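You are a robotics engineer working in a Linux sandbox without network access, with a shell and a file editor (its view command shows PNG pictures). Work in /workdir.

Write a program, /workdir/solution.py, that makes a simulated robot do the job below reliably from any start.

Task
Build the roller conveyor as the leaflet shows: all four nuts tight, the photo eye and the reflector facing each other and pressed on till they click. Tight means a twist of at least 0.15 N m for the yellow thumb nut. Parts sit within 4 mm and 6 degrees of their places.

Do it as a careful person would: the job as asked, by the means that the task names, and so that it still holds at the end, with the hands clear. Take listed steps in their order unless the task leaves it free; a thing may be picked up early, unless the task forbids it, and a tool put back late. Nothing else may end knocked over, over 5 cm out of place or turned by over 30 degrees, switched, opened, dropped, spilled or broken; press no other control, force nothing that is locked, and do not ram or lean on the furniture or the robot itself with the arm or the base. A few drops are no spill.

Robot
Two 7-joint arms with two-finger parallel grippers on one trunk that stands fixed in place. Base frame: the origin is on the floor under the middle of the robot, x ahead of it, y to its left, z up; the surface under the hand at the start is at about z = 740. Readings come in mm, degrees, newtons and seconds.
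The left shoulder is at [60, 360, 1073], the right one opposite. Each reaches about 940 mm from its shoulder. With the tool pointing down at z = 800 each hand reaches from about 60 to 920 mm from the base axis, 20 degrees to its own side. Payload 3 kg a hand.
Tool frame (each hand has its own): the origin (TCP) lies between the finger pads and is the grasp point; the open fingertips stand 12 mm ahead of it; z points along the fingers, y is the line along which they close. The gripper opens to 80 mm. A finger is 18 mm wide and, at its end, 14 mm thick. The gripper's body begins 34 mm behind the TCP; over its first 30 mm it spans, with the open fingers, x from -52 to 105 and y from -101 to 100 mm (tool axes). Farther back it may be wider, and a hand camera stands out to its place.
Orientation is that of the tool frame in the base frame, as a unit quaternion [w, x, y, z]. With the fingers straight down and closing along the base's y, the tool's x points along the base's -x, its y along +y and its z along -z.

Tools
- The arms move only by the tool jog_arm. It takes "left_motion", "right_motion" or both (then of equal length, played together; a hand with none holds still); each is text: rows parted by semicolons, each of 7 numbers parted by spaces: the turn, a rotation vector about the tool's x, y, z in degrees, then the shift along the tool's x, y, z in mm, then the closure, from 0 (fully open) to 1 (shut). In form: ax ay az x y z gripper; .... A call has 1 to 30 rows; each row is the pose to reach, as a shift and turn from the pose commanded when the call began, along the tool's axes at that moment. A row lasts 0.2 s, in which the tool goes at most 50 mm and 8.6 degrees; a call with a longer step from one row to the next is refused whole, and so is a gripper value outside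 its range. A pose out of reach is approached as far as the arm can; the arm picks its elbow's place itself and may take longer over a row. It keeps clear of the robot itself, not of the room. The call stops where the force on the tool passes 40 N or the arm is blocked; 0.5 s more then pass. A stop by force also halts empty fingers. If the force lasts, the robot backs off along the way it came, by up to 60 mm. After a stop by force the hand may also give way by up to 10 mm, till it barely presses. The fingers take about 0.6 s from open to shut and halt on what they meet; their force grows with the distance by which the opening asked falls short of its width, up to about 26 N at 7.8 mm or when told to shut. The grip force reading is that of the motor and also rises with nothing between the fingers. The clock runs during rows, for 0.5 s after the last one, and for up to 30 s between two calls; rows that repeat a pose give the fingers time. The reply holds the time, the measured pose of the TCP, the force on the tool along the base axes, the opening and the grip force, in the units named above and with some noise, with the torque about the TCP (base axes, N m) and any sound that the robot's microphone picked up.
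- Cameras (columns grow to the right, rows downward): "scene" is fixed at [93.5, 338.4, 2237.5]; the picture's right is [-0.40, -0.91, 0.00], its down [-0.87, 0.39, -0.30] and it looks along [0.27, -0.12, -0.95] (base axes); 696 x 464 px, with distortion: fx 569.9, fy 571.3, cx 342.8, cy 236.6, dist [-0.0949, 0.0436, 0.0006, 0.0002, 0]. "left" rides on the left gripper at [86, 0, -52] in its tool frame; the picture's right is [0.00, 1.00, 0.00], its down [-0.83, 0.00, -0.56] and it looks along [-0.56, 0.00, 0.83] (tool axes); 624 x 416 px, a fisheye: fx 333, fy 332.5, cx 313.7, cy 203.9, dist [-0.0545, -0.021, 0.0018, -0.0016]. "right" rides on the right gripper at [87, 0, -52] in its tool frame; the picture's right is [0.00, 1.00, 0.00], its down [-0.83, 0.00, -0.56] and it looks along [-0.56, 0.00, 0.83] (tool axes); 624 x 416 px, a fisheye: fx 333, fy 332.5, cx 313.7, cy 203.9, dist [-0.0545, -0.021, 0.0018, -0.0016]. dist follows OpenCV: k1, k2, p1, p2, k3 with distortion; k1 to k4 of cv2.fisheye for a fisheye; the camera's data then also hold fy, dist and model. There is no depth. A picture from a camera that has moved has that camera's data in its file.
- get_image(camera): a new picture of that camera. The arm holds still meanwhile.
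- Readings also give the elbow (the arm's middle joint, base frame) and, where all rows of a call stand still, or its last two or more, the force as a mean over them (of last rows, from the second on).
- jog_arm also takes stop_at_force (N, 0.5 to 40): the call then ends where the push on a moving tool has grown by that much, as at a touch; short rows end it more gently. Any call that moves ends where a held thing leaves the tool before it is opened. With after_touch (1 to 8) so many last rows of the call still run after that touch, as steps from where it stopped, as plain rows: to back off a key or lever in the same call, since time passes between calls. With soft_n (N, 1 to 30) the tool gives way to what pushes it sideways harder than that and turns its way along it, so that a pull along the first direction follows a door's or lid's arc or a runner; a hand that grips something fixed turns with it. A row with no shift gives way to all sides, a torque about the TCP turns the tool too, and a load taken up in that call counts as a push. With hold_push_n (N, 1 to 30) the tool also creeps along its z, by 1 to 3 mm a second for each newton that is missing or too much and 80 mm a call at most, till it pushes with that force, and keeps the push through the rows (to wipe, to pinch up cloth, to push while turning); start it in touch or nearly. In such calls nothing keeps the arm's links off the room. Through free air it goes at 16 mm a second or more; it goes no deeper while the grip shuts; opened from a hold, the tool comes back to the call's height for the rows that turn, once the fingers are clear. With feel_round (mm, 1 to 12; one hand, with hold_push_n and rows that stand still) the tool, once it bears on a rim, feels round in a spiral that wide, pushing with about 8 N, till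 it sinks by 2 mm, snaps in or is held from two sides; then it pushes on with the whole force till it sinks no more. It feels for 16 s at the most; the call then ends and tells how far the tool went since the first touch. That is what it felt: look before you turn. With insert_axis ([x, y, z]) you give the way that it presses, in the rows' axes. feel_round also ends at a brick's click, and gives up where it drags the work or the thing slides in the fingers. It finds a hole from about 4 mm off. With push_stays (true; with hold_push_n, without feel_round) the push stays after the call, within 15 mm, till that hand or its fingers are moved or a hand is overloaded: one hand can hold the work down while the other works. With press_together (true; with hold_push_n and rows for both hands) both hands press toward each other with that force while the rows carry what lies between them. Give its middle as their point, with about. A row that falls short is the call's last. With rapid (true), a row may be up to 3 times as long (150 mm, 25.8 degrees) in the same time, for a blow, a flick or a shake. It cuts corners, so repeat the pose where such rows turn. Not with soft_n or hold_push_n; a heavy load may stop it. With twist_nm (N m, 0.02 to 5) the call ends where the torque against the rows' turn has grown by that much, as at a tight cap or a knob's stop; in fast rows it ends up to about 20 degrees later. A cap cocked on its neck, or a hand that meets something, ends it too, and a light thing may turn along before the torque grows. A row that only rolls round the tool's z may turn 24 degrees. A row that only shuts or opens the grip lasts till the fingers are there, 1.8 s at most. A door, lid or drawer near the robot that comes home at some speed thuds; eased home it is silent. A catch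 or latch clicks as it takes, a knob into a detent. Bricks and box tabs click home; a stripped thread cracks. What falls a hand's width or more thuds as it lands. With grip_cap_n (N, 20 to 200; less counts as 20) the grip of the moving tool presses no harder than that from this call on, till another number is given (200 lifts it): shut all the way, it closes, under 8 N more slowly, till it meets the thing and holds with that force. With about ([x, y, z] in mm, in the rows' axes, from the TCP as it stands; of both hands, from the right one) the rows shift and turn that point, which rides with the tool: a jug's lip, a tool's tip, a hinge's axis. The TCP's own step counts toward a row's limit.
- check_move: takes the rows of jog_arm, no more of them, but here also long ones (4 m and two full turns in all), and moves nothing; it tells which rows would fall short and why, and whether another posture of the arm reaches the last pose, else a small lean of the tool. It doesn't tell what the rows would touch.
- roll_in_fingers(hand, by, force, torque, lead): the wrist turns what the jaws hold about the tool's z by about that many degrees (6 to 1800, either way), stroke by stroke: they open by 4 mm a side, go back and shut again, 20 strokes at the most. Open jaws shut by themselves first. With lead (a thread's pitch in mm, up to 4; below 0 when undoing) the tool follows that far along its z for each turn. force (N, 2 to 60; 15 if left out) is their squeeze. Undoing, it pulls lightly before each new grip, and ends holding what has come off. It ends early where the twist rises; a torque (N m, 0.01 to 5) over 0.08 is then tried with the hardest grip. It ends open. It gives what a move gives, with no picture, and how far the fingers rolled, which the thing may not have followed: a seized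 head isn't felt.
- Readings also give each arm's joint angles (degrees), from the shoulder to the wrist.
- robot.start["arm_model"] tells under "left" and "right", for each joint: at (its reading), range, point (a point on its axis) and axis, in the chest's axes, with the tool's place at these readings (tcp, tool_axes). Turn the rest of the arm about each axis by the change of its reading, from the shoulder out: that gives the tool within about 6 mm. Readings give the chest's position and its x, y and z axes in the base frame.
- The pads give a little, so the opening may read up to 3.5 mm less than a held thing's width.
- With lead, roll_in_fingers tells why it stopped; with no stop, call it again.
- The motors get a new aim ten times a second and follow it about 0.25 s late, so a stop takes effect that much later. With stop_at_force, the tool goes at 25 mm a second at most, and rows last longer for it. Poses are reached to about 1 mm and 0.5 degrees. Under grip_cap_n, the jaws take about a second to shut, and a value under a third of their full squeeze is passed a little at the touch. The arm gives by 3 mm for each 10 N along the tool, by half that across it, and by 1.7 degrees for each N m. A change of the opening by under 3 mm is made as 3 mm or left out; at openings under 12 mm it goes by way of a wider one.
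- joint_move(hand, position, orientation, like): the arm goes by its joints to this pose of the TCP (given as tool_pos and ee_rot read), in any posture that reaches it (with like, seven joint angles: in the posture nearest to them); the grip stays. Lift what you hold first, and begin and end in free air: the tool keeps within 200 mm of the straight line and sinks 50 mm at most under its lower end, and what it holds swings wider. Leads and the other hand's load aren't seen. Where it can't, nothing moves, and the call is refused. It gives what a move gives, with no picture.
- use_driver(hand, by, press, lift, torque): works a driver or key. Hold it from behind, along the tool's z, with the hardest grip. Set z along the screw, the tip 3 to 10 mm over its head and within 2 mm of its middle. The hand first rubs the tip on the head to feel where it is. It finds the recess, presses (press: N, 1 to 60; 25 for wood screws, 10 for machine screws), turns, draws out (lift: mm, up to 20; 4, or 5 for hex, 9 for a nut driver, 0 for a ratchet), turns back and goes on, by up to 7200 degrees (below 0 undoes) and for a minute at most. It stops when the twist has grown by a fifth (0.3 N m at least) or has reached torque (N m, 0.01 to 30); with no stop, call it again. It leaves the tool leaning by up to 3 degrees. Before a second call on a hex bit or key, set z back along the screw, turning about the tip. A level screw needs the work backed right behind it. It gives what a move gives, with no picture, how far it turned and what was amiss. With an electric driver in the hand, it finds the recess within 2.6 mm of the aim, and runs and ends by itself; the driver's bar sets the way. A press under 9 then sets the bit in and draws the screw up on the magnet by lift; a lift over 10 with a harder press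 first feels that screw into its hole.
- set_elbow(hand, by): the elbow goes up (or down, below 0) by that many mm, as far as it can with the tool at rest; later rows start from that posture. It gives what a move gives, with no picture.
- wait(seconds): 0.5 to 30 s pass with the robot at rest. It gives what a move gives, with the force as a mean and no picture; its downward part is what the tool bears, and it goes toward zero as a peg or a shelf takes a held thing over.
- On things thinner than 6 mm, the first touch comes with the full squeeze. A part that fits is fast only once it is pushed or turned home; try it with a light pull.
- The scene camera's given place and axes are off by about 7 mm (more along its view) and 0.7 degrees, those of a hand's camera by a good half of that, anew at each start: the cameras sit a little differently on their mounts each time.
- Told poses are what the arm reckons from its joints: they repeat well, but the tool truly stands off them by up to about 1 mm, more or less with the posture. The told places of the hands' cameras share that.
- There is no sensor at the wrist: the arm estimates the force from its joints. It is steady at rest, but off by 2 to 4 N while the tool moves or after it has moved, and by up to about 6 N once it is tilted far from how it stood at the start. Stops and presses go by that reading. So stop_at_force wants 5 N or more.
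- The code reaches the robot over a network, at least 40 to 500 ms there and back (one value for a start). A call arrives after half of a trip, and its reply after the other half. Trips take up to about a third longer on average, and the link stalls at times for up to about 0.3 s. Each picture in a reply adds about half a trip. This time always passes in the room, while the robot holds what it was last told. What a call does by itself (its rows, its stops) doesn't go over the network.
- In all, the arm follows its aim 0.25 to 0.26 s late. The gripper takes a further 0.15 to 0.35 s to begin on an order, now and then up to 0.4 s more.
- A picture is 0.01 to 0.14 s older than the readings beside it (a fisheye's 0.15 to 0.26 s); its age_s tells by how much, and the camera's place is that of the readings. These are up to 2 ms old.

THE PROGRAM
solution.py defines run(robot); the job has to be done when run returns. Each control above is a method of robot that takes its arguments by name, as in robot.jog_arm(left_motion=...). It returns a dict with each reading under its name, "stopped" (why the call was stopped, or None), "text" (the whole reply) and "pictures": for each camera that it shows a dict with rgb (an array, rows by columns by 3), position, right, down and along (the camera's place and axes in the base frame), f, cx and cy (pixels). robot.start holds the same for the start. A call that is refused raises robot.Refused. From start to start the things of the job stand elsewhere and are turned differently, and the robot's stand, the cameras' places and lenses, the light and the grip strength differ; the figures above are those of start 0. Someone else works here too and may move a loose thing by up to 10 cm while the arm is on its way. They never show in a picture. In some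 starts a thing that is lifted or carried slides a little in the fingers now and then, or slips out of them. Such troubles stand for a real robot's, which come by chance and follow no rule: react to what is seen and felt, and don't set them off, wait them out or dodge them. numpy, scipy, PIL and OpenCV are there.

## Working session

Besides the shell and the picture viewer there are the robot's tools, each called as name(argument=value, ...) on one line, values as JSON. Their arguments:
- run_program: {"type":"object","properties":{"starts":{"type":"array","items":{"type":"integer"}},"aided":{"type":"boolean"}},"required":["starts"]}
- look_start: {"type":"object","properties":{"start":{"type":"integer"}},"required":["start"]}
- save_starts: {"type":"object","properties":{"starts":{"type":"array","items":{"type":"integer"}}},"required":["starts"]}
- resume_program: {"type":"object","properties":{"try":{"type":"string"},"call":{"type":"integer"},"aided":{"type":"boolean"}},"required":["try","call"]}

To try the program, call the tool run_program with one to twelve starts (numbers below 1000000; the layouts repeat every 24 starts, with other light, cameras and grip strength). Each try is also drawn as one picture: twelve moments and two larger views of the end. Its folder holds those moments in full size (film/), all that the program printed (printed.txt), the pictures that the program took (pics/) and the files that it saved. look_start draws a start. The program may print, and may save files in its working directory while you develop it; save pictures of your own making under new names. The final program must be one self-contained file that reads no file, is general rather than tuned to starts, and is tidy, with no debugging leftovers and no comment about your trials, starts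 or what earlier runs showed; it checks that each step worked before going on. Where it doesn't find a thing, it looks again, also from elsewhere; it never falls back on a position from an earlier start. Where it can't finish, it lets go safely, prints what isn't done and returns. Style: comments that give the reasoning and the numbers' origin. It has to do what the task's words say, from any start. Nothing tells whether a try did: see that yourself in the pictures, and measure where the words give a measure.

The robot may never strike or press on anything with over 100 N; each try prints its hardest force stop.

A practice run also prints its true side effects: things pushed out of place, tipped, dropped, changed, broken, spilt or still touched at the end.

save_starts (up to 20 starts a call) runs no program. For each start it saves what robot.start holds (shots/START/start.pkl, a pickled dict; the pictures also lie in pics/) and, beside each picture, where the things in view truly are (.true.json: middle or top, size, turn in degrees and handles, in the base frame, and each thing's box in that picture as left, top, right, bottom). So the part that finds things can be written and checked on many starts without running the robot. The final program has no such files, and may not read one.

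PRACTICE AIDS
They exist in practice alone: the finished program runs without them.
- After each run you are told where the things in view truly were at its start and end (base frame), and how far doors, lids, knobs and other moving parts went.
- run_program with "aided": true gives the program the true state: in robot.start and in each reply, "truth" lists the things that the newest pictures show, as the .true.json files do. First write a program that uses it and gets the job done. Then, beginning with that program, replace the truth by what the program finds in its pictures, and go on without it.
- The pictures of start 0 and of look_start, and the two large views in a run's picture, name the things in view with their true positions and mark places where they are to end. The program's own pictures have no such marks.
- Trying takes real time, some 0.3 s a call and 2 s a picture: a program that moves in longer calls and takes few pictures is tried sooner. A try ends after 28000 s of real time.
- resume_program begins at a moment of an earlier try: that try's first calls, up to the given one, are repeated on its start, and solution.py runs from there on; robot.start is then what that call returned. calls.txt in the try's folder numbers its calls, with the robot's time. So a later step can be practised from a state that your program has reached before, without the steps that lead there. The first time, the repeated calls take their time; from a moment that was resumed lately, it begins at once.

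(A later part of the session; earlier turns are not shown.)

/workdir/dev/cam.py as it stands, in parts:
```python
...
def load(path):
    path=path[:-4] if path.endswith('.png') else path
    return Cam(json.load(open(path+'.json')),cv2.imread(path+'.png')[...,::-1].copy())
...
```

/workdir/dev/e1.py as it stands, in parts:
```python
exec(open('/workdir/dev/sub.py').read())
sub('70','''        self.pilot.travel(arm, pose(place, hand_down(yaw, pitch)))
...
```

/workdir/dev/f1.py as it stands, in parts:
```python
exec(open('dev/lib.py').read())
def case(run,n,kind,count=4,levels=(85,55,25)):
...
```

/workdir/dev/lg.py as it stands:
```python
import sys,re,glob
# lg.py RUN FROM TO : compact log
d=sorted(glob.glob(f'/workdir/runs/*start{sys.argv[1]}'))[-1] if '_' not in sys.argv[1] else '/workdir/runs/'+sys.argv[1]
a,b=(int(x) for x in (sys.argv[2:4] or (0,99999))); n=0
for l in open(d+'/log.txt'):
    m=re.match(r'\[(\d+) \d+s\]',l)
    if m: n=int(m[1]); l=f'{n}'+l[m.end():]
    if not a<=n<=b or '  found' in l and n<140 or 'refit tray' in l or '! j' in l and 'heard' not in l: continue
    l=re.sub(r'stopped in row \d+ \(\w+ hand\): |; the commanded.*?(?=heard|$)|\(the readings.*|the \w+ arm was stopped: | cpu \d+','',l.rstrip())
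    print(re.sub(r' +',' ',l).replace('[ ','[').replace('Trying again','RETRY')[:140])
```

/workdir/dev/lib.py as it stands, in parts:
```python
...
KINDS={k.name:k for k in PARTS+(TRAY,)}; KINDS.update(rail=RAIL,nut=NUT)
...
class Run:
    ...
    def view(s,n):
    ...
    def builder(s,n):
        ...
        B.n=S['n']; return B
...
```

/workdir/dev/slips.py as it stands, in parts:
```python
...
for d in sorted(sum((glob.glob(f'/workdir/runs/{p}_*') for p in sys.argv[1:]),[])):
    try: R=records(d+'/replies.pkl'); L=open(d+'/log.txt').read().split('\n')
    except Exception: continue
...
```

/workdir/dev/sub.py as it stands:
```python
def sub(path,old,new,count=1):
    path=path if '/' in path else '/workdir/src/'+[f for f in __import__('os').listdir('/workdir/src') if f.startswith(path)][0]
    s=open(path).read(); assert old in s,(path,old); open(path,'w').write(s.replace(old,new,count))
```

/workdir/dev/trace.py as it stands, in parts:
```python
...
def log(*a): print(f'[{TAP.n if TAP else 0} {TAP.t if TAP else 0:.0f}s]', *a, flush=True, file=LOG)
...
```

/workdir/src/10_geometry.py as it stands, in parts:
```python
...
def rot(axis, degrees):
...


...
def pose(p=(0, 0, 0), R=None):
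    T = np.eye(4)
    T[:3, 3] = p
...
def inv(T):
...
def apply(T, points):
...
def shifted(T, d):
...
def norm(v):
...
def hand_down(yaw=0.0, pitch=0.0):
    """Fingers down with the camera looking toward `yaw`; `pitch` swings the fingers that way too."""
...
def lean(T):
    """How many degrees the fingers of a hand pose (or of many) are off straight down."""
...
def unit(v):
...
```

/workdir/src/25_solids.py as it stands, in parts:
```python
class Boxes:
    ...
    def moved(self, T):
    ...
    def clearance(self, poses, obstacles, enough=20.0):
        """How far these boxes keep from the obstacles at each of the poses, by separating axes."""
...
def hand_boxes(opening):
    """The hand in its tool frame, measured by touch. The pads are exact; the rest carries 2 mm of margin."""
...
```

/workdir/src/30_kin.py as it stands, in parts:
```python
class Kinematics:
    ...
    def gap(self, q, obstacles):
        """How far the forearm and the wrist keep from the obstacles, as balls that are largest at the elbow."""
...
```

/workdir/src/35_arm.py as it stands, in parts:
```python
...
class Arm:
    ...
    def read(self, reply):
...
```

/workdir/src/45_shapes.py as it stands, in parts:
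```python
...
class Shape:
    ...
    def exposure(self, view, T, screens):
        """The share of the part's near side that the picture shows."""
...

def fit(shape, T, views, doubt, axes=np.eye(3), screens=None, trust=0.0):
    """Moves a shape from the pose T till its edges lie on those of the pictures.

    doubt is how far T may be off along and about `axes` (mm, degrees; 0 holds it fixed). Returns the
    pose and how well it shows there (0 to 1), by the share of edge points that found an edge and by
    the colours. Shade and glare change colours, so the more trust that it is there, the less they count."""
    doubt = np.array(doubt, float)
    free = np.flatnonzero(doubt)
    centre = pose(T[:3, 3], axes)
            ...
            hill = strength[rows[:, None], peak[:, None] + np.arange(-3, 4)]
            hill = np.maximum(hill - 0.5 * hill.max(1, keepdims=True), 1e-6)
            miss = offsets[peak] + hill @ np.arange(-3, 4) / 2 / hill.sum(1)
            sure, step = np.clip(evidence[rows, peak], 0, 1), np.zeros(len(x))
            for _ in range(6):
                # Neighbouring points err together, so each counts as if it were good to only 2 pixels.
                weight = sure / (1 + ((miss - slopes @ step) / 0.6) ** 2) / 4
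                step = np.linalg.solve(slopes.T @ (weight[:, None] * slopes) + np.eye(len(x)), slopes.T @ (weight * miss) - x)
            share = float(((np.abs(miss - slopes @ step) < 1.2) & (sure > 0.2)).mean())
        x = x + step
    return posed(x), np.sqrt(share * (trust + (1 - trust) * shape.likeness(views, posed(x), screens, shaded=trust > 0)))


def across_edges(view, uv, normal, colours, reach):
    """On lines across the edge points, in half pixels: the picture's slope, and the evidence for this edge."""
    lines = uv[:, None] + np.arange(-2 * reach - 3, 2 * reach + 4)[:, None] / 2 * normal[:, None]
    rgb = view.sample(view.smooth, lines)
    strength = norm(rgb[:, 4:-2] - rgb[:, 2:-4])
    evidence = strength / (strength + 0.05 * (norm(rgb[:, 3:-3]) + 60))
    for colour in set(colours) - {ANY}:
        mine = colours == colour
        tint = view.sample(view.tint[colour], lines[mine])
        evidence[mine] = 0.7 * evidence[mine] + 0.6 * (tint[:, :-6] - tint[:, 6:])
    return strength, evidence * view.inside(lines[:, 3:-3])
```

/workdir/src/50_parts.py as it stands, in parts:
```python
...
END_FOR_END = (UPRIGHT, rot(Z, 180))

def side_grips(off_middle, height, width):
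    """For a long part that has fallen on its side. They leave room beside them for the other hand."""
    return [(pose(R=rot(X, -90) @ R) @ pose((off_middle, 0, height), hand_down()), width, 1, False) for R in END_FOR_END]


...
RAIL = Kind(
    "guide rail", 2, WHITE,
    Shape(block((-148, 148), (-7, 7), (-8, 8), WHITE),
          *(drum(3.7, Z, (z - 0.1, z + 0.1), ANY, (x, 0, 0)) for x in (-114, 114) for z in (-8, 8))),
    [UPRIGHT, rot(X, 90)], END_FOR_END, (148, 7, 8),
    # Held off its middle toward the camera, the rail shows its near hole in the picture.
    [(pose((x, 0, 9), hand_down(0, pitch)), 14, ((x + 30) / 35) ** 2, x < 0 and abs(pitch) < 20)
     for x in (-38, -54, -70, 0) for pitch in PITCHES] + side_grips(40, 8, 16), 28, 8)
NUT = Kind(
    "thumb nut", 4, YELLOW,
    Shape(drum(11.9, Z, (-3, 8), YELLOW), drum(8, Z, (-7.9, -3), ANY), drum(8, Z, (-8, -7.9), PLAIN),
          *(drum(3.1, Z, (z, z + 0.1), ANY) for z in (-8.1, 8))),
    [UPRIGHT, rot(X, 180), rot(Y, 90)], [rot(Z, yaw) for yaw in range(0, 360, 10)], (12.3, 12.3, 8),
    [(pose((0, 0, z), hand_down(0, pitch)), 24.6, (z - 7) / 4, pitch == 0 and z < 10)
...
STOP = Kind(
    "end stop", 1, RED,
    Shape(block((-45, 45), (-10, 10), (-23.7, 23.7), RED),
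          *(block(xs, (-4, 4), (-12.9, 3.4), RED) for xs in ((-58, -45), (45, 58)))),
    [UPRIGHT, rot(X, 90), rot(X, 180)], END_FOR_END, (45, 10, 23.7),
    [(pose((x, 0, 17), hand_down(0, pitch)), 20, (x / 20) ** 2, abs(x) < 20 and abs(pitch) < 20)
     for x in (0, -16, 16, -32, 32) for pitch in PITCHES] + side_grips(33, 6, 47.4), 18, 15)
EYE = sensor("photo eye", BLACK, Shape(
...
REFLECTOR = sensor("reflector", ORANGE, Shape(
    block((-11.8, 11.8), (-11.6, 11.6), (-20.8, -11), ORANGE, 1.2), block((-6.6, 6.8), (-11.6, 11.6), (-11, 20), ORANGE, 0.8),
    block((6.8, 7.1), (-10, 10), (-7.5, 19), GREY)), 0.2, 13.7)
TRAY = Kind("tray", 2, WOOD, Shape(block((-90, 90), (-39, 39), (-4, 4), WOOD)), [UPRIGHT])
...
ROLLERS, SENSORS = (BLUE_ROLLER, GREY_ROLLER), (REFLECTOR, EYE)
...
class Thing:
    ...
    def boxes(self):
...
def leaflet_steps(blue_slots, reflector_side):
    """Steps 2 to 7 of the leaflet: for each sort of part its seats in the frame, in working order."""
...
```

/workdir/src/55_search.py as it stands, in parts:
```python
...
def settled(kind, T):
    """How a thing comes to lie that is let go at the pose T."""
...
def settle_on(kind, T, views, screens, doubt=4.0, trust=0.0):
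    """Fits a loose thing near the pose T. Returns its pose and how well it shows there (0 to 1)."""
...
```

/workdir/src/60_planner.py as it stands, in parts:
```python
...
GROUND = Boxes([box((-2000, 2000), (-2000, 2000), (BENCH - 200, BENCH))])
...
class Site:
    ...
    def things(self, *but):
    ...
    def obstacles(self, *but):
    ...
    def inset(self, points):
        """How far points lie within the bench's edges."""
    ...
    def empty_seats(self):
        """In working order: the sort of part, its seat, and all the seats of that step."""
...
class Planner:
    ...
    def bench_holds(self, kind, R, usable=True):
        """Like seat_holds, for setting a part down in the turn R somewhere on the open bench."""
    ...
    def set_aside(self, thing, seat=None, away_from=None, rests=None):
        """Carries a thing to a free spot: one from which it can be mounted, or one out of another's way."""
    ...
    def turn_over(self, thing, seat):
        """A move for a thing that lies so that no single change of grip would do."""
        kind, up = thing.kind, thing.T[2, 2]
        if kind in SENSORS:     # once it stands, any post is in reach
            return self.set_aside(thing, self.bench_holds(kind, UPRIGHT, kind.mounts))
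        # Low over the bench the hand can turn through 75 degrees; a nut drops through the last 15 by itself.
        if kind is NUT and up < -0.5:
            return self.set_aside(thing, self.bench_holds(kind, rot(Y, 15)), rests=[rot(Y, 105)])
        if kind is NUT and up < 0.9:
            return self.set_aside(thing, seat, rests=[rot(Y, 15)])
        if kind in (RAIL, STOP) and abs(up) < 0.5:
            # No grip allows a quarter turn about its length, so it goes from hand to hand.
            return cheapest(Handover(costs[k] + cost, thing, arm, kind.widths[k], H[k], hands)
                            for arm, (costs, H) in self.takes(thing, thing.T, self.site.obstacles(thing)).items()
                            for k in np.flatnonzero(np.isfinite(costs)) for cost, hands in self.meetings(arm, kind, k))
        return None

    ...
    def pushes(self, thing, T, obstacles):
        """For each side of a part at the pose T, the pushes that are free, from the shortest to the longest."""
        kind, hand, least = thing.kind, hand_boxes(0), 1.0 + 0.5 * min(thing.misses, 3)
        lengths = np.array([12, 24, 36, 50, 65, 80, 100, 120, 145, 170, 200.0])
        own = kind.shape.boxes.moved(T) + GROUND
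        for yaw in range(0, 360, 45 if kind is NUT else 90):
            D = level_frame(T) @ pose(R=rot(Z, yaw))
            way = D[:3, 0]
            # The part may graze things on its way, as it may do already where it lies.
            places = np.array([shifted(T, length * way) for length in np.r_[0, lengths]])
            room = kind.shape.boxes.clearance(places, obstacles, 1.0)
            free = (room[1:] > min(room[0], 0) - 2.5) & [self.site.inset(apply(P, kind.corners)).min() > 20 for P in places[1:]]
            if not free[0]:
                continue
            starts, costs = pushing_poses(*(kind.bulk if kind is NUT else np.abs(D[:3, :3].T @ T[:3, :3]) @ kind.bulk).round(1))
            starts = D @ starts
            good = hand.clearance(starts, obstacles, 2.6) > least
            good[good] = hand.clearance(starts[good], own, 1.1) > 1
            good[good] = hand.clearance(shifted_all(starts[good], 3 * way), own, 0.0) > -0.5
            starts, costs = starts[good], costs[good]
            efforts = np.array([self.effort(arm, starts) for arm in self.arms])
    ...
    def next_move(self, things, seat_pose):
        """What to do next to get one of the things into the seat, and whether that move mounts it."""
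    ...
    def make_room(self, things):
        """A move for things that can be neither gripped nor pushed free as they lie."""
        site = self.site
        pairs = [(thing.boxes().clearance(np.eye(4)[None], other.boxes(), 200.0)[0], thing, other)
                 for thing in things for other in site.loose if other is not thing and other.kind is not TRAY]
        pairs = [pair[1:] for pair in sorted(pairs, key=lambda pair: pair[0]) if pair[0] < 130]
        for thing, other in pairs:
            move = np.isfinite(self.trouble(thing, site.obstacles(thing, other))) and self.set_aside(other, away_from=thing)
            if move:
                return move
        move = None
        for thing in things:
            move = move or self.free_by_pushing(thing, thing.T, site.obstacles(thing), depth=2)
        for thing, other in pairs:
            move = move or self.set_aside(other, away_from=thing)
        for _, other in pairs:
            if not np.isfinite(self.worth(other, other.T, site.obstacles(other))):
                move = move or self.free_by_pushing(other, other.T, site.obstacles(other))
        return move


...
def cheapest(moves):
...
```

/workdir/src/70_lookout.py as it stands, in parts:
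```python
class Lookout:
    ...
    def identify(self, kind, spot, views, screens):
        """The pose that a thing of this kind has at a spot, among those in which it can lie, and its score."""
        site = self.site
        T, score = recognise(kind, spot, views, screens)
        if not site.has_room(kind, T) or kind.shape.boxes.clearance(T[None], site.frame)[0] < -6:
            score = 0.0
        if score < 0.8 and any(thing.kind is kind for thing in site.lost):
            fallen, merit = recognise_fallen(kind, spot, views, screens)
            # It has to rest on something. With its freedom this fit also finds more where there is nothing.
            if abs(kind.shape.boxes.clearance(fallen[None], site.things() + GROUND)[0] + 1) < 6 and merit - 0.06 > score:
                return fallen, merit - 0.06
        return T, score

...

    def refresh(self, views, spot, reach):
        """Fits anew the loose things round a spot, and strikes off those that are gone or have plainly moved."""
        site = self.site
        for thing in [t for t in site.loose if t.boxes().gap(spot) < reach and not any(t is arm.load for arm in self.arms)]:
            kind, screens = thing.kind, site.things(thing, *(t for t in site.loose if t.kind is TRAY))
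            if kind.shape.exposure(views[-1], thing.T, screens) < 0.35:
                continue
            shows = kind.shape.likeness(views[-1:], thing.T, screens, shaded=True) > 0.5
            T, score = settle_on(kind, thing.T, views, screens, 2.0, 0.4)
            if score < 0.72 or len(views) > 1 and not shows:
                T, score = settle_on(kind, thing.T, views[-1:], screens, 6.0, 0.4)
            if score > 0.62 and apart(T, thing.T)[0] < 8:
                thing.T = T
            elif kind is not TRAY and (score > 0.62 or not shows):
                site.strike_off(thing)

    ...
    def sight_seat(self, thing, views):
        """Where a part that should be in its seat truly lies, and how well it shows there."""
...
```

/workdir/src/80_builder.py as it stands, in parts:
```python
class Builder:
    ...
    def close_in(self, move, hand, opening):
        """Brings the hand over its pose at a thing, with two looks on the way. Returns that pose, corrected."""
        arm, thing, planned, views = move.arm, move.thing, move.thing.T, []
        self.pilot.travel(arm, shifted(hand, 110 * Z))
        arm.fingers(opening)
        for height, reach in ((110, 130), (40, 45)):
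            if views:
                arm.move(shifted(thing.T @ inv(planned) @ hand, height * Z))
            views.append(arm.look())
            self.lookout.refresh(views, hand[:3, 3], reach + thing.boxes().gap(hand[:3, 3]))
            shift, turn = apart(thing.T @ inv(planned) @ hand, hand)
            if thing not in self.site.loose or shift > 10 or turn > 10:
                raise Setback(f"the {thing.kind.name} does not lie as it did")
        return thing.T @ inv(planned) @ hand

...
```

```bash
cd /workdir; cat > dev/e.py <<'E'
exec(open('dev/sub.py').read())
sub('45','''            share = float(((np.abs(miss - slopes @ step) < 1.2) & (sure > 0.2)).mean())
''','''            found = (np.abs(miss - slopes @ step) < 1.2) & (sure > 0.2)
            # A long part that has slid along x still fits on its sides, so its ends have to show by themselves.
            ends = (slopes[:, 0] / np.abs(slopes[:, 0]).max()) ** 2
            share = np.clip(2 * (found @ ends + 1.5) / (ends.sum() + 1.5) - 0.2 if trust else 1, 0, found.mean())
''')
sub('70','''            if abs(kind.shape.boxes.clearance(fallen[None], site.things() + GROUND)[0] + 1) < 6 and merit - 0.06 > score:
''','''            if abs(kind.shape.boxes.clearance(fallen[None], site.things() + GROUND)[0] + 2) < 12 and merit - 0.06 > score:
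''')
sub('70',"# It has to rest on something. With its freedom","# It has to rest on something, or in a slot. With its freedom")
E
python dev/e.py; cat > dev/w1.py <<'E'
exec(open('dev/lib.py').read())
new=fit
src=open('src_bak_1930/45_shapes.py').read()
exec(src[src.index('def fit('):src.index('def across_edges')]); old=fit
def both(f):
    global fit
    fit=old; a=f(); fit=new; b=f(); return b[0],(a[1],b[1])
out=[]
for d in sorted(glob.glob('runs/031_*')+glob.glob('runs/034_*')+glob.glob('runs/028_*')):
    R=Run(d.split('/')[-1]); L=open(d+'/log.txt').read()
    def shifts(kind,n): return (0,25,-25,80,-80) if kind is RAIL else (0,20,-20) if kind in ROLLERS and n%5==0 else (0,)
    for m in re.finditer(r'\[(\d+) \d+s\]   seat (.*?) \[',L):
        n=int(m[1]); kind=KINDS[m[2]]
        nxt=[s for s in R.snaps if s['n']>=n]
        if not nxt or n not in R.meta: continue
        B=R.builder(nxt[0]['n']); th=B.site.mounted[-1] if B.site.mounted else None
        if not th or th.kind is not kind or nxt[0]['n']!=n: continue
        v=R.view(n); T0=th.T
        for sh in shifts(kind,n):
            th.T=T0@pose((sh,0,0)); T,sc=both(lambda:B.lookout.sight_seat(th,[v])); out.append(('seat',kind.name,sh,*sc,d[5:],n))
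    for n,m in R.meta.items():
        if m['load']:
            kind=KINDS[m['load']]; v=R.view(n)
            for sh in shifts(kind,n):
                T,sc=both(lambda:fit(kind.shape, v.tool@m['grip']@pose((sh,0,0)), [v], [4,0.4,4,0.2,6,0.3], v.tool[:3,:3], trust=0.6)); out.append(('load',kind.name,sh,*sc,d[5:],n))
    for m in re.finditer(r'\[(\d+) \d+s\] P\w+ \w+ (.*?) \((.*?)\)',L):
        n=int(m[1]); kind=KINDS[m[2]]
        B=R.builder(n); p=np.array(eval(m[3]))
        ths=[t for t in B.site.loose if t.kind is kind and norm(t.T[:3,3]-p)<3]
        ks=[k for k in R.meta if k>n][:1]
        if not ths or not ks: continue
        th=ths[0]; v=R.view(ks[0]); screens=B.site.things(th,*(t for t in B.site.loose if t.kind is TRAY))
        if kind.shape.exposure(v,th.T,screens)<.35: continue
        for sh in shifts(kind,n):
            T,sc=both(lambda:settle_on(kind, th.T@pose((sh,0,0)), [v], screens, 6.0, 0.4)); out.append(('bench',kind.name,sh if abs((inv(th.T)@T)[0,3])>5 or not sh else 1,*sc,d[5:],n))
pickle.dump(out,open('dev/w1.pkl','wb'))
E
time OMP_NUM_THREADS=1 python dev/w1.py; cat > dev/w2.py <<'E'
import pickle,numpy as np,collections
out=pickle.load(open('dev/w1.pkl','rb')); G=collections.defaultdict(list)
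for o in out: G[o[0],o[1][-6:],o[2]!=0 and o[2]!=1].append(o)
np.set_printoptions(precision=2,suppress=True)
for k,v in sorted(G.items()):
    a=np.array([o[3:5] for o in v],float); th=.55 if k[0]=='load' else .62
    print(k,len(v),'old',np.percentile(a[:,0],[0,5,50,95]),'new',np.percentile(a[:,1],[0,5,50,95]),'pass',(a>th).sum(0),[o[2:] for o in v if not k[2] and o[3]>th>o[4]])
E
python dev/w2.py | sed 's/np.float64//g' | cut -c1-330
```

```text
('bench', 'e rail', False) 37 old [0.91 0.94 0.98 1.  ] new [0.85 0.89 0.96 1.  ] pass [37 37] []
('bench', 'e rail', True) 113 old [0.6  0.67 0.84 0.89] new [0.45 0.53 0.73 0.79] pass [112  94] []
('bench', 'roller', False) 62 old [0.82 0.84 0.9  0.93] new [0.77 0.78 0.83 0.9 ] pass [62 62] []
('bench', 'roller', True) 43 old [0.52 0.52 0.59 0.67] new [0.37 0.39 0.46 0.55] pass [18  0] []
('load', 'e rail', False) 27 old [0.85 0.92 0.98 1.  ] new [0.72 0.84 0.96 1.  ] pass [27 27] []
('load', 'e rail', True) 108 old [0.63 0.73 0.86 1.  ] new [0.4  0.54 0.76 1.  ] pass [108 101] []
('load', 'roller', False) 47 old [0.73 0.76 0.81 0.87] new [0.54 0.57 0.67 0.76] pass [47 45] [(0, (0.7355929004645735), (0.5416666666666666), (16.81951441102771), (35.771901983711146), (33.00957579304369), (66.84899922670013), '031_start51', 180), (0, (0.7314214306294798), (0.5392156862745098), (20.03353635048876), (32.43952725
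('load', 'roller', True) 94 old [0.48 0.53 0.61 0.72] new [0.23 0.3  0.43 0.57] pass [80  8] []
('seat', 'e rail', False) 23 old [0.87 0.93 0.99 1.  ] new [0.79 0.87 0.99 1.  ] pass [23 23] []
('seat', 'e rail', True) 92 old [0.67 0.73 0.86 0.9 ] new [0.53 0.58 0.74 0.82] pass [92 86] []
('seat', 'roller', False) 29 old [0.76 0.8  0.87 0.92] new [0.58 0.63 0.75 0.89] pass [29 28] [(0, (0.7623195752782379), (0.5818181818181818), (26.487667329980354), (30.036403033592485), (32.94743107872799), (67.58027908809002), '034_start102', 420)]
('seat', 'roller', True) 58 old [0.43 0.45 0.56 0.68] new [0.23 0.27 0.4  0.55] pass [10  0] []Traceback (most recent call last):
  File "/workdir/dev/w1.py", line 10, in <module>
    R=Run(d.split('/')[-1]); L=open(d+'/log.txt').read()
  File "<string>", line 73, in __init__
  File "<string>", line 66, in records
FileNotFoundError: [Errno 2] No such file or directory: '/workdir/runs/028_start59/views.pkl'

real	0m1.042s
user	0m0.742s
sys	0m0.101s
```

```bash
cd /workdir; rm dev/w1.pkl; sed -i "s/+glob.glob('runs\/028_\*')//" dev/w1.py; time OMP_NUM_THREADS=1 python dev/w1.py;python dev/w2.py | sed 's/np.float64//g' | sed -E 's/([0-9]\.[0-9]{2})[0-9]+/\1/g' | cut -c1-330
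```

```text
('bench', 'd stop', False) 48 old [0.57 0.84 0.99 1.  ] new [0.57 0.84 0.99 1.  ] pass [46 46] []
('bench', 'e rail', False) 105 old [0.58 0.69 0.97 1.  ] new [0.   0.59 0.97 1.  ] pass [104  98] [(0, (0.91), (0.58), '031_start51', 749), (1, (0.88), (0.53), '031_start64', 392), (0, (0.64), (0.55), '034_start101', 764), (0, (0.67), (0.0), '034_start101', 837), (0, (0.68), (0.28), '034_start101', 923), (1, (0.94), (0.60), '034
('bench', 'e rail', True) 340 old [0.47 0.64 0.82 0.89] new [0.   0.   0.15 0.73] pass [327  36] []
('bench', 'lector', False) 52 old [0.71 0.8  0.92 0.98] new [0.71 0.8  0.92 0.98] pass [52 52] []
('bench', 'mb nut', False) 139 old [0.23 0.83 0.92 0.99] new [0.23 0.83 0.92 0.99] pass [138 138] []
('bench', 'roller', False) 303 old [0.72 0.82 0.89 0.93] new [0.62 0.82 0.89 0.93] pass [303 302] [(0, (0.71), (0.61), '034_start106', 482)]
('bench', 'roller', True) 55 old [0.5  0.52 0.59 0.69] new [0.   0.21 0.42 0.66] pass [21  5] []
('bench', 'to eye', False) 43 old [0.81 0.85 0.92 0.99] new [0.81 0.85 0.92 0.99] pass [43 43] []
('load', 'd stop', False) 53 old [0.75 0.92 0.95 0.98] new [0.69 0.77 0.95 0.98] pass [53 53] []
('load', 'e rail', False) 80 old [0.58 0.85 0.98 1.  ] new [0.58 0.85 0.98 1.  ] pass [80 80] []
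('load', 'e rail', True) 320 old [0.   0.71 0.85 1.  ] new [0.  0.  0.7 1. ] pass [318 217] []
('load', 'lector', False) 34 old [0.67 0.74 0.89 0.98] new [0.67 0.74 0.89 0.98] pass [34 34] []
('load', 'mb nut', False) 102 old [0.83 0.86 0.94 0.98] new [0.83 0.86 0.94 0.98] pass [102 102] []
('load', 'roller', False) 224 old [0.69 0.76 0.82 0.87] new [0.69 0.76 0.82 0.87] pass [224 224] []
('load', 'roller', True) 76 old [0.46 0.51 0.62 0.77] new [0.28 0.4  0.61 0.77] pass [58 53] []
('load', 'to eye', False) 41 old [0.64 0.69 0.91 0.97] new [0.64 0.69 0.91 0.97] pass [41 41] []
('seat', 'd stop', False) 16 old [0.94 0.94 0.97 0.98] new [0.94 0.94 0.97 0.98] pass [16 16] []
('seat', 'e rail', False) 46 old [0.81 0.94 0.99 1.  ] new [0.69 0.94 0.99 1.  ] pass [46 46] []
('seat', 'e rail', True) 184 old [0.59 0.75 0.85 0.9 ] new [0.   0.   0.   0.75] pass [183  14] []
('seat', 'lector', False) 19 old [0.71 0.76 0.82 0.92] new [0.71 0.76 0.82 0.92] pass [19 19] []
('seat', 'mb nut', False) 79 old [0.9  0.91 0.94 0.96] new [0.9  0.91 0.94 0.96] pass [79 79] []
('seat', 'roller', False) 186 old [0.72 0.79 0.85 0.92] new [0.72 0.79 0.85 0.92] pass [186 186] []
('seat', 'roller', True) 84 old [0.41 0.44 0.55 0.66] new [0.01 0.24 0.48 0.63] pass [10  7] []
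('seat', 'to eye', False) 9 old [0.9  0.9  0.91 0.94] new [0.9  0.9  0.91 0.94] pass [9 9] []
real	4m1.284s
user	3m24.566s
sys	0m9.927s
```

```bash
cd /workdir; cat > dev/e.py <<'E'
exec(open('dev/sub.py').read())
sub('70','''    def refresh(self, views, spot, reach):
        """Fits anew the loose things round a spot, and strikes off those that are gone or have plainly moved."""
''','''    def refresh(self, views, spot, reach, wanted=None):
        """Fits anew the loose things round a spot, and strikes off those that are gone or have plainly moved.

        The one that is wanted next has to fit; for the others it will do that their colours show."""
''')
sub('70','(score > 0.62 or not shows):','(score > 0.62 or not shows or thing is wanted):')
sub('80','''        for height, reach in ((110, 130), (40, 45)):
''','''        for height, reach, wanted in ((110, 130, thing), (40, 45, None)):      # at 40 mm it lies in the hand's shade
''')
sub('80','reach + thing.boxes().gap(hand[:3, 3]))','reach + thing.boxes().gap(hand[:3, 3]), wanted)')
E
python dev/e.py; cat > dev/q.py <<'E'
exec(open('dev/lib.py').read())
for run,n in (('034_start96',1084),('034_start99',751),('034_start101',1135)):
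    B=Run(run).builder(n); site=B.site
    t,=[t for t in site.loose if t.kind is NUT]
    print(run,apply(inv(site.plate),t.T[:3,3]),t.T[2,:3],(inv(site.plate)@t.T)[:3,2])
    obs=site.obstacles(t)
    H=t.T@NUT.twins[:,None]@NUT.grips
    c=hand_boxes(24.6+6).clearance(H.reshape(-1,4,4),obs,8.).reshape(H.shape[:2]); c[lean(H)>62]=-99
    print(c.max(0).round(1))
    for d in (7,9,11):
      G=np.array([pose((0,0,2.5),hand_down(0,p))@pose((0,0,-d)) for p in range(0,360,15)])
      H=t.T@NUT.twins[:,None]@G
      c=hand_boxes(24.6+6).clearance(H.reshape(-1,4,4),obs,8.).reshape(H.shape[:2]); c[lean(H)>62]=-99
      print(d,c.max(0).round(1))
E
OMP_NUM_THREADS=1 python dev/q.py
```

```text
034_start96 [15.57 92.06 60.79] [-0.68 -0.    0.73] [-0.39  0.56  0.73]
[-10.   -9.9  -9.9  -4.6  -4.6  -5.   -5.  -10.  -10.   -6.3  -6.3  -7.7  -7.8  -7.8  -3.2  -3.2  -4.   -4.   -7.7  -7.7  -4.6  -4.6  -6.3  -4.8  -4.8  -3.5  -3.5  -3.2
  -3.2  -4.7  -4.7  -2.8  -2.8  -4.7  -4.7 -99.  -99. ]
7 [ -7.7  -7.3  -5.4  -4.4  -6.5  -8.1  -9.5 -12.3 -99.  -99.  -99.  -99.  -99.  -99.  -99.  -99.  -99.  -27.2 -16.   -8.1  -6.5  -4.4  -5.4  -7.3]
9 [ -6.5  -6.   -3.4  -3.8  -4.6  -6.4  -9.2 -11.4 -99.  -99.  -99.  -99.  -99.  -99.  -99.  -99.  -99.  -27.2 -14.4  -6.4  -4.6  -3.8  -3.4  -6. ]
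11 [ -6.   -4.1  -2.2  -3.8  -2.6  -4.7  -7.8 -12.  -99.  -99.  -99.  -99.  -99.  -99.  -99.  -99.  -99.  -27.2 -12.8  -4.7  -2.6  -3.8  -2.2  -4.1]
034_start99 [-24.3   58.79  59.69] [-0.82  0.    0.57] [ 0.   -0.82  0.57]
[-12.8 -12.1 -12.1  -9.5  -9.5  -8.6  -8.6 -12.6 -12.6  -9.9  -9.9 -12.6 -13.4 -10.7  -8.6  -8.6  -8.6  -8.6 -12.6 -12.6  -9.9  -9.9 -12.6 -15.8  -9.5  -8.6  -8.6  -8.6
  -8.6 -11.  -11.   -8.6  -8.6  -8.6  -8.6 -99.  -99. ]
7 [-12.6  -9.7  -8.6  -8.6  -8.6  -8.6  -8.6 -12.7 -99.  -99.  -99.  -99.  -99.  -99.  -99.  -99.  -99.  -12.7  -8.6  -8.6  -8.6  -8.6  -8.6 -12.2]
9 [-12.6  -8.6  -8.6  -8.6  -7.1  -8.6  -8.6 -11.6 -99.  -99.  -99.  -99.  -99.  -99.  -99.  -99.  -99.  -11.6  -8.6  -8.6  -7.1  -8.6  -8.6 -13.5]
11 [-12.5  -8.6  -8.6  -8.6  -7.1  -7.9  -8.4 -10.3 -99.  -99.  -99.  -99.  -99.  -99.  -99.  -99.  -99.  -10.3  -8.4  -7.9  -7.1  -8.6  -8.6 -13.1]
034_start101 [-16.98  52.19  59.51] [-0.63  0.    0.78] [0.01 0.63 0.78]
[ -6.5  -4.9  -4.9  -4.5  -4.5  -4.   -4.   -5.3  -5.3  -5.2  -5.2  -5.2  -5.2  -5.2  -3.2  -3.2  -5.1  -5.1  -5.1  -5.1  -4.3  -4.3  -4.6  -3.1  -3.1  -4.7  -4.7  -3.5
  -3.5  -4.7  -4.7  -3.7  -3.7  -1.4  -1.4 -99.  -99. ]
7 [ -5.2  -3.8  -1.9  -2.3  -3.9  -8.8  -9.2 -99.  -99.  -99.  -99.  -99.  -99.  -99.  -99.  -99.  -99.  -99.   -9.2  -3.7  -3.9  -2.3  -1.9  -3.8]
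9 [ -4.7  -3.1  -1.5  -1.4  -2.3  -7.7  -9.1 -99.  -99.  -99.  -99.  -99.  -99.  -99.  -99.  -99.  -99.  -99.   -8.   -3.7  -2.3  -1.4  -1.5  -3.1]
11 [ -4.6  -1.4  -1.4  -1.4  -1.7  -6.6 -10.3 -99.  -99.  -99.  -99.  -99.  -99.  -99.  -99.  -99.  -99.  -99.   -6.7  -3.2  -1.7  -1.4  -1.4  -1.4]
```

```bash
cd /workdir; python dev/lg.py 034_start101 1340 1600 | cut -c1-120 | grep -v "refit\|load \[" | head -30; echo; python dev/lg.py 034_start102 630 1140 | cut -c1-120 | grep -v "load \[\|missing" | grep -v "roll_in\|twist\|tight\|insert" | head -70
```

```text
1341 PUSH right reflector (648,-223,752) [14.5 3.9 0. ] lean 10 cost 5.0
1356 PUSH right reflector (658,-224,752) [-14.8 -2.3 0. ] lean 0 cost 4.8
1371 PUSH right reflector (642,-225,752) [5.3 -26.5 0. ] lean 0 cost 5.0
1386 PUSH right reflector (649,-250,752) [2.7 -26.9 0. ] lean 0 cost 5.0
1401 PUSH right reflector (650,-270,752) [26.7 4.1 0. ] lean 10 cost 5.1
1416 PUSH right reflector (669,-268,752) [-14.8 -2.3 0. ] lean 0 cost 4.9
1431 PUSH right reflector (654,-270,752) [26.7 4.1 0. ] lean 0 cost 5.0
1446 PUSH right reflector (678,-271,752) [-15. -0.7 0. ] lean 10 cost 5.0
1461 PUSH right reflector (664,-271,752) [-14.9 -1.4 0. ] lean 0 cost 4.8
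1476 PUSH right reflector (649,-272,752) [14.9 1.4 0. ] lean 10 cost 4.9
1491 PUSH right reflector (660,-274,752) [27. 0.2 0. ] lean 0 cost 5.0
1506 PUSH right reflector (683,-278,752) [14.9 -1.8 0. ] lean 10 cost 4.9
1521 PUSH right reflector (691,-280,752) [-5.6 -26.4 0. ] lean 0 cost 5.0
1536 PUSH right reflector (686,-299,752) [-26.7 3.7 0. ] lean 0 cost 5.0
1551 PICK right reflector (666,-297,752) -> (335,6,761) lean 30 cost 6.8
1564 put down at (335,6,761)
1582 PICK right reflector (335,6,761) -> (600,-35,837) lean 15 cost 2.4

631 DROP thumb nut (548,373,860) plate [-17.6 318.1 109. ]
RETRY: dropped on purpose
653 found thumb nut (587,570,752) 122 up [-1. 0. 0.] 0.91 checked
653 PICK left thumb nut (404,259,748) -> (617,-42,834) lean 0 cost 0.7
657 refit thumb nut (404,259,748) [-0.3 1.7 0.1] 0.0
705 seat thumb nut [0.2 1.4 0.5] [-0.3 -0.1 -0. ] 0.91
705 PICK left thumb nut (563,267,748) -> (385,55,748) lean 8 cost 1.3
715 put down at (385,55,748)
729 PICK right thumb nut (386,55,748) -> (513,186,834) lean 0 cost 0.0
736 refit thumb nut (386,55,748) [0.1 -1.9 -0. ] 0.0
771 seat thumb nut [-0.5 -1.4 0.5] [0.1 0. -0. ] 0.94
771 PUSH left thumb nut (587,570,752) [12.7 7.9 0. ] lean 0 cost 6.3
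787 PUSH left thumb nut (598,577,752) [-8.1 12.7 0. ] lean 0 cost 6.3
802 refit thumb nut (591,588,752) [2.4 -3.5 0. ] 0.2
802 PUSH left thumb nut (593,585,752) [-14.6 3.5 0. ] lean 0 cost 6.3
817 PUSH left thumb nut (582,588,752) [13.6 -23.4 0. ] lean 0 cost 6.5
832 refit thumb nut (594,567,752) [-2.2 4.2 -0.1] 0.1
832 PUSH left thumb nut (592,571,752) [13.1 7.3 0. ] lean 0 cost 6.3
847 PUSH left thumb nut (602,577,752) [-14.5 4. 0. ] lean 0 cost 6.3
862 PUSH left thumb nut (591,580,752) [-7.2 13.2 0. ] lean 0 cost 6.4
877 refit thumb nut (586,590,752) [1.8 -3.3 -0. ] 0.0
877 PUSH left thumb nut (588,587,752) [12.7 -23.8 0. ] lean 0 cost 6.5
892 refit thumb nut (599,566,752) [-2. 4.5 -0. ] 0.3
892 PUSH left thumb nut (597,570,752) [13.3 7. 0. ] lean 0 cost 6.3
907 PUSH left thumb nut (607,576,752) [4.1 14.4 0. ] lean 0 cost 6.3
922 refit thumb nut (611,588,752) [-0.4 -1.1 -0. ] 2.3
922 PUSH left thumb nut (610,587,752) [14. -23.1 0. ] lean 0 cost 6.4
937 refit thumb nut (623,566,752) [-3.1 4.5 -0.1] 0.1
937 PUSH left thumb nut (620,570,752) [12.8 7.8 0. ] lean 0 cost 6.2
952 PUSH left thumb nut (631,577,752) [-8. 12.7 0. ] lean 0 cost 6.2
967 refit thumb nut (625,587,752) [2.3 -3. -0. ] 0.4
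967 PUSH left thumb nut (627,584,752) [13.8 -23.2 0. ] lean 0 cost 6.4
982 refit thumb nut (639,563,752) [-2.4 4.7 -0.1] 0.3
982 PUSH left thumb nut (637,568,752) [12.9 7.6 0. ] lean 0 cost 6.2
997 PUSH left thumb nut (648,574,752) [3.5 14.6 0. ] lean 0 cost 6.2
1012 PUSH left thumb nut (651,585,752) [-14.7 3.1 0. ] lean 0 cost 6.2
1027 PUSH left thumb nut (639,588,752) [14.4 -22.9 0. ] lean 0 cost 6.3
1043 refit thumb nut (651,568,752) [-2.2 4.3 -0.1] 0.2
1043 PUSH left thumb nut (649,573,752) [3.6 14.6 0. ] lean 0 cost 6.2
1058 PUSH left thumb nut (652,584,752) [-14.7 3.1 0. ] lean 0 cost 6.2
1073 PUSH left thumb nut (640,587,752) [-14.7 3.1 0. ] lean 0 cost 6.2
1088 PUSH left thumb nut (629,590,752) [12.8 7.8 0. ] lean 0 cost 6.3
1103 PUSH left thumb nut (640,596,752) [12.7 8. 0. ] lean 0 cost 6.2
1118 PUSH left thumb nut (650,603,752) [3.1 14.7 0. ] lean 0 cost 6.2
1133 GIVEN UP the thumb nut could not be mounted
1133 PICK left end stop (382,-152,764) -> (565,-95,812) lean 0 cost 0.3
```

```bash
cd /workdir; cat > dev/e.py <<'E'
exec(open('dev/sub.py').read())
sub('60','''        if kind is NUT and up < -0.5:
            return self.set_aside(thing, self.bench_holds(kind, rot(Y, 15)), rests=[rot(Y, 105)])
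        if kind is NUT and up < 0.9:
            return self.set_aside(thing, seat, rests=[rot(Y, 15)])
''','''        if kind is NUT and up < 0.9:
            return (self.set_aside(thing, seat, rests=[rot(Y, 15)])
                    or self.set_aside(thing, self.bench_holds(kind, rot(Y, 15)), rests=[rot(Y, 105)]))
''')
sub('60','''        """A move for things that can be neither gripped nor pushed free as they lie."""
        site = self.site
''','''        """A move for things that can be neither gripped as they should be nor pushed free as they lie."""
        site = self.site
        move = cheapest(self.set_aside(thing, rests=thing.kind.rests) for thing in things)
        if move:        # any grip will do to get one into the open
            return move
''')
sub('60','''        move = None
        for thing in things:
            move = move or self.free_by''','''        for thing in things:
            move = move or self.free_by''')
sub('60','''            # The part may graze things on its way, as it may do already where it lies.
''','''            # The part may graze things on its way. A roller also slides along a tray; the others would drag that along.
''')
sub('60','''            free = (room[1:] > min(room[0], 0) - 2.5) & [self.site.inset(apply(P, kind.corners)).min() > 20 for P in places[1:]]
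''','''            free = room[1:] > min(room[0], 0) * (kind in ROLLERS) - 2.5
            free &= [self.site.inset(apply(P, kind.corners)).min() > 20 for P in places[1:]]
''')
sub('50','''def side_grips(off_middle, height, width):
    """For a long part that has fallen on its side. They leave room beside them for the other hand."""
    return [(pose(R=rot(X, -90) @ R) @ pose((off_middle, 0, height), hand_down()), width, 1, False) for R in END_FOR_END]
''','''def side_grips(off_middle, heights, width):
    """For a long part that has fallen on its side. They leave room beside them for the other hand."""
    return [(pose(R=rot(X, -90) @ R) @ pose((off_middle, 0, z), hand_down()), width, z / 6, False)
            for z in heights for R in END_FOR_END]
''')
sub('50','side_grips(40, 8, 16)','side_grips(40, (8, 12), 16)')
sub('50','side_grips(33, 6, 47.4)','side_grips(33, (6, 11, 15.5), 47.4)')
E
python dev/e.py; cat > dev/q.py <<'E'
exec(open('dev/lib.py').read())
def show(m): return m and (type(m).__name__,m.arm.side,m.thing.kind.name,round(m.cost,1),m.stroke if isinstance(m,Push) else (m.target[:3,3],m.target[2,:3],'lean',lean(m.take)) if isinstance(m,Carry) else 'hand')
for run,n,kind in (('034_start101',1311,REFLECTOR),('034_start102',771,NUT),('034_start97',1010,STOP),('034_start97',978,STOP),('034_start99',806,STOP),('034_start98',879,STOP)):
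    B=Run(run).builder(n); site=B.site; site.steps=leaflet_steps([5,7],1)
    seat=[s for k,s,_ in site.empty_seats() if k is kind][0]
    print(run,n)
    for i in range(5):
        things=[t for t in site.loose if t.kind is kind]
        t0=time.time(); m,mounts=B.planner.next_move(things,seat); how='next'
        if not m: m=B.planner.make_room(things); how='room'
        print('   ',how,show(m),mounts,'%.0fs'%(time.time()-t0))
        if not m or mounts or isinstance(m,Handover): break
        m.thing.T=shifted(m.thing.T,m.stroke-3*unit(m.stroke)) if isinstance(m,Push) else settled(m.thing.kind,m.target)
E
OMP_NUM_THREADS=1 python dev/q.py
```

```text
034_start101 1311Traceback (most recent call last):
  File "/workdir/dev/q.py", line 9, in <module>
    t0=time.time(); m,mounts=B.planner.next_move(things,seat); how='next'
                             ~~~~~~~~~~~~~~~~~~~^^^^^^^^^^^^^
  File "/workdir/src/60_planner.py", line 273, in next_move
    site, kind = self.site, things[0].kind
                            ~~~~~~^^^
IndexError: list index out of range
```

```bash
cd /workdir; sed -i "s/('034_start101',1311/('034_start101',1326/; s/('034_start97',1010,STOP),('034_start97',978,STOP)/('034_start97',1021,STOP),('034_start97',1163,STOP)/; s/('034_start98',879/('034_start98',960/" dev/q.py; OMP_NUM_THREADS=1 python dev/q.py; cat dev/p1.py
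```

```text
034_start101 1326
    room ('Carry', 'right', 'reflector', np.float64(2.0), (array([334.88,   5.54, 751.8 ]), array([-1.,  0.,  0.]), 'lean', np.float64(1.2074182697257333e-06))) False 4s
    next ('Carry', 'right', 'reflector', np.float64(4.8), (array([599.84, -34.72, 837.  ]), array([0., 0., 1.]), 'lean', np.float64(45.00000000000001))) True 0s
034_start102 771
    next ('Carry', 'left', 'thumb nut', np.float64(14.0), (array([521.01, 369.85, 753.57]), array([-0.97, -0.  , -0.26]), 'lean', np.float64(45.0))) False 4s
    next ('Carry', 'right', 'thumb nut', np.float64(6.5), (array([385.22, 115.27, 749.7 ]), array([-0.26,  0.  ,  0.97]), 'lean', np.float64(45.170761058019444))) False 3s
    next ('Carry', 'right', 'thumb nut', np.float64(1.0), (array([512.74, -42.12, 834.  ]), array([0., 0., 1.]), 'lean', np.float64(0.17076105800196226))) True 0s
034_start97 1021
exec(open('/workdir/dev/lib.py').read())
W=pickle.load(open('/workdir/dev/w2.pkl','rb'))
COL={'blue roller':(40,80,255),'grey roller':(150,150,150),'guide rail':(255,255,255),'thumb nut':(255,220,0),'end stop':(255,0,0),'photo eye':(0,0,0),'reflector':(255,130,0),'tray':(190,140,80)}
def topview(site,k=0.5):
    im=np.full((int(720*k),int(1220*k),3),(70,110,140),np.uint8); P=site.plate
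    def put(bx,c):
        for B,h in bx.items:
            p=apply(inv(P),apply(B,h*CORNERS)); uv=np.c_[610-p[:,1],430-p[:,0]]*k
            cv2.fillConvexPoly(im,cv2.convexHull((uv*8).astype(np.int32)),c,cv2.LINE_AA,3)
    f=site.frame; put(Boxes(f.items[:1]),(110,120,110)); put(Boxes(f.items[1:]),(200,200,200)); put(site.tall,(220,215,200))
    for t in sorted(site.loose+site.mounted,key=lambda t:t.kind is not TRAY): put(t.kind.shape.boxes.moved(t.T),COL[t.kind.name])
    return im
def make(s):
    r,th=W[s]; R=Run(r); B=R.builder(R.snaps[0]['n']); B.site.loose=[Thing(KINDS[n],T) for n,T in th]; return B
def simulate(s,stop=None):
    B=make(s); site=B.site; out=[]; t0=time.time(); extra=[0]
    at=lambda T: '(%.0f,%.0f)'%tuple(apply(inv(site.plate),T[:3,3])[:2])
    def perform(m,seat=None):
        tag=m.thing.kind.name.replace(' roller','').split()[-1]
        if seat is not None:
            if m.cost>5: out.append(f'{tag}:{m.arm.side[0]}{m.cost:.0f}')
            site.loose.remove(m.thing); site.mounted.append(Thing(m.thing.kind,site.plate@seat)); return
        extra[0]+=1
        if isinstance(m,Push):
            out.append(f'[push {tag}{at(m.thing.T)} {norm(m.stroke):.0f}@{heading(m.stroke):.0f} c{m.cost:.0f}]'); m.thing.T=shifted(m.thing.T,m.stroke-3*unit(m.stroke))
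        else:
            out.append(f'[{tag}{at(m.thing.T)}>{at(m.target)} c{m.cost:.0f}]'); m.thing.T=m.target
    def loud(m,seat=None):
        perform(m,seat)
        if LOUD: print('%.0fs'%(time.time()-t0),m.thing.kind.name,'mount %.0f'%m.cost if seat is not None else out[-1],flush=True)
    B.perform=loud; fails=[]
    for kind,seats in leaflet_steps([5,7],1):
        for seat in seats:
            try: B.fill(kind,seat,seats)
            except GivenUp as e:
                t=[t for t in site.loose if t.kind is kind]; out.append('FAIL '+kind.name+''.join(at(x.T) for x in t)); fails.append(kind.name)
                if stop: return B,seat
                site.loose.remove(t[0])
    print(s,'%.0fs'%(time.time()-t0),extra[0],fails,' '.join(out) if fails or VERBOSE else '',flush=True)
    return B,None
VERBOSE=LOUD=False
#MAIN
if 1:
    args=sys.argv[1:]; VERBOSE='v' in args; LOUD='l' in args; args=[a for a in args if a not in 'vl']; L=sorted(W)
    for s in (L[0::2] if args==['a'] else L[1::2] if args==['b'] else map(int,args)): simulate(s)Traceback (most recent call last):
  File "/workdir/dev/q.py", line 9, in <module>
    t0=time.time(); m,mounts=B.planner.next_move(things,seat); how='next'
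                             ~~~~~~~~~~~~~~~~~~~^^^^^^^^^^^^^
  File "/workdir/src/60_planner.py", line 273, in next_move
    site, kind = self.site, things[0].kind
                            ~~~~~~^^^
IndexError: list index out of range
```

```bash
cd /workdir; python - <<'E'
s=open('dev/q.py').read()
s=s.replace("('034_start101',1326,REFLECTOR),('034_start102',771,NUT),","").replace("B=Run(run).builder(n);","R=Run(run); R.snaps=[[s for s in R.snaps if s['n']>=n and any(t['kind']==kind.name for t in s['loose'])][0]]; n=R.snaps[0]['n']; B=R.builder(n);").replace("('034_start99',806","('034_start99',790").replace("('034_start98',960","('034_start98',879")
open('dev/q.py','w').write(s)
E
OMP_NUM_THREADS=1 python dev/q.py | sed 's/np.float64//g'; (OMP_NUM_THREADS=1 python dev/p1.py a > /tmp/a.txt 2>&1 & OMP_NUM_THREADS=1 python dev/p1.py b > /tmp/b.txt 2>&1; wait); cat /tmp/a.txt /tmp/b.txt
```

```text
034_start97 1035
    room ('Carry', 'right', 'end stop', (2.3), (array([434.96, -99.91, 750.  ]), array([-0.,  1.,  0.]), 'lean', (11.468127514246522))) False 0s
    next ('Handover', 'left', 'end stop', (5.9), 'hand') False 1s
034_start97 1163
    room ('Carry', 'right', 'end stop', (2.4), (array([435.57, 110.09, 750.  ]), array([-0.,  1.,  0.]), 'lean', (10.890956388675427))) False 1s
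    next ('Handover', 'left', 'end stop', (7.8), 'hand') False 1s
034_start99 806
    room None False 0s
034_start98 907
    room ('Carry', 'right', 'photo eye', (0.1), (array([484.38,   5.41, 751.6 ]), array([-0., -1.,  0.]), 'lean', (0.0))) False 1s
    room None False 1s
0 26s 2 [] 
2 22s 3 [] 
4 25s 5 [] 
6 29s 5 [] 
8 27s 5 [] 
10 29s 5 [] 
12 62s 7 [] 
14 19s 2 [] 
16 29s 4 [] 
18 15s 1 [] 
20 13s 2 [] 
22 24s 5 [] 
1 42s 4 [] 
3 43s 6 [] 
5 26s 4 [] 
7 26s 5 [] 
9 25s 4 [] 
11 18s 2 [] 
13 22s 3 [] 
15 20s 4 [] 
17 14s 2 [] 
19 36s 6 [] 
21 23s 5 [] 
23 23s 4 [] 
```

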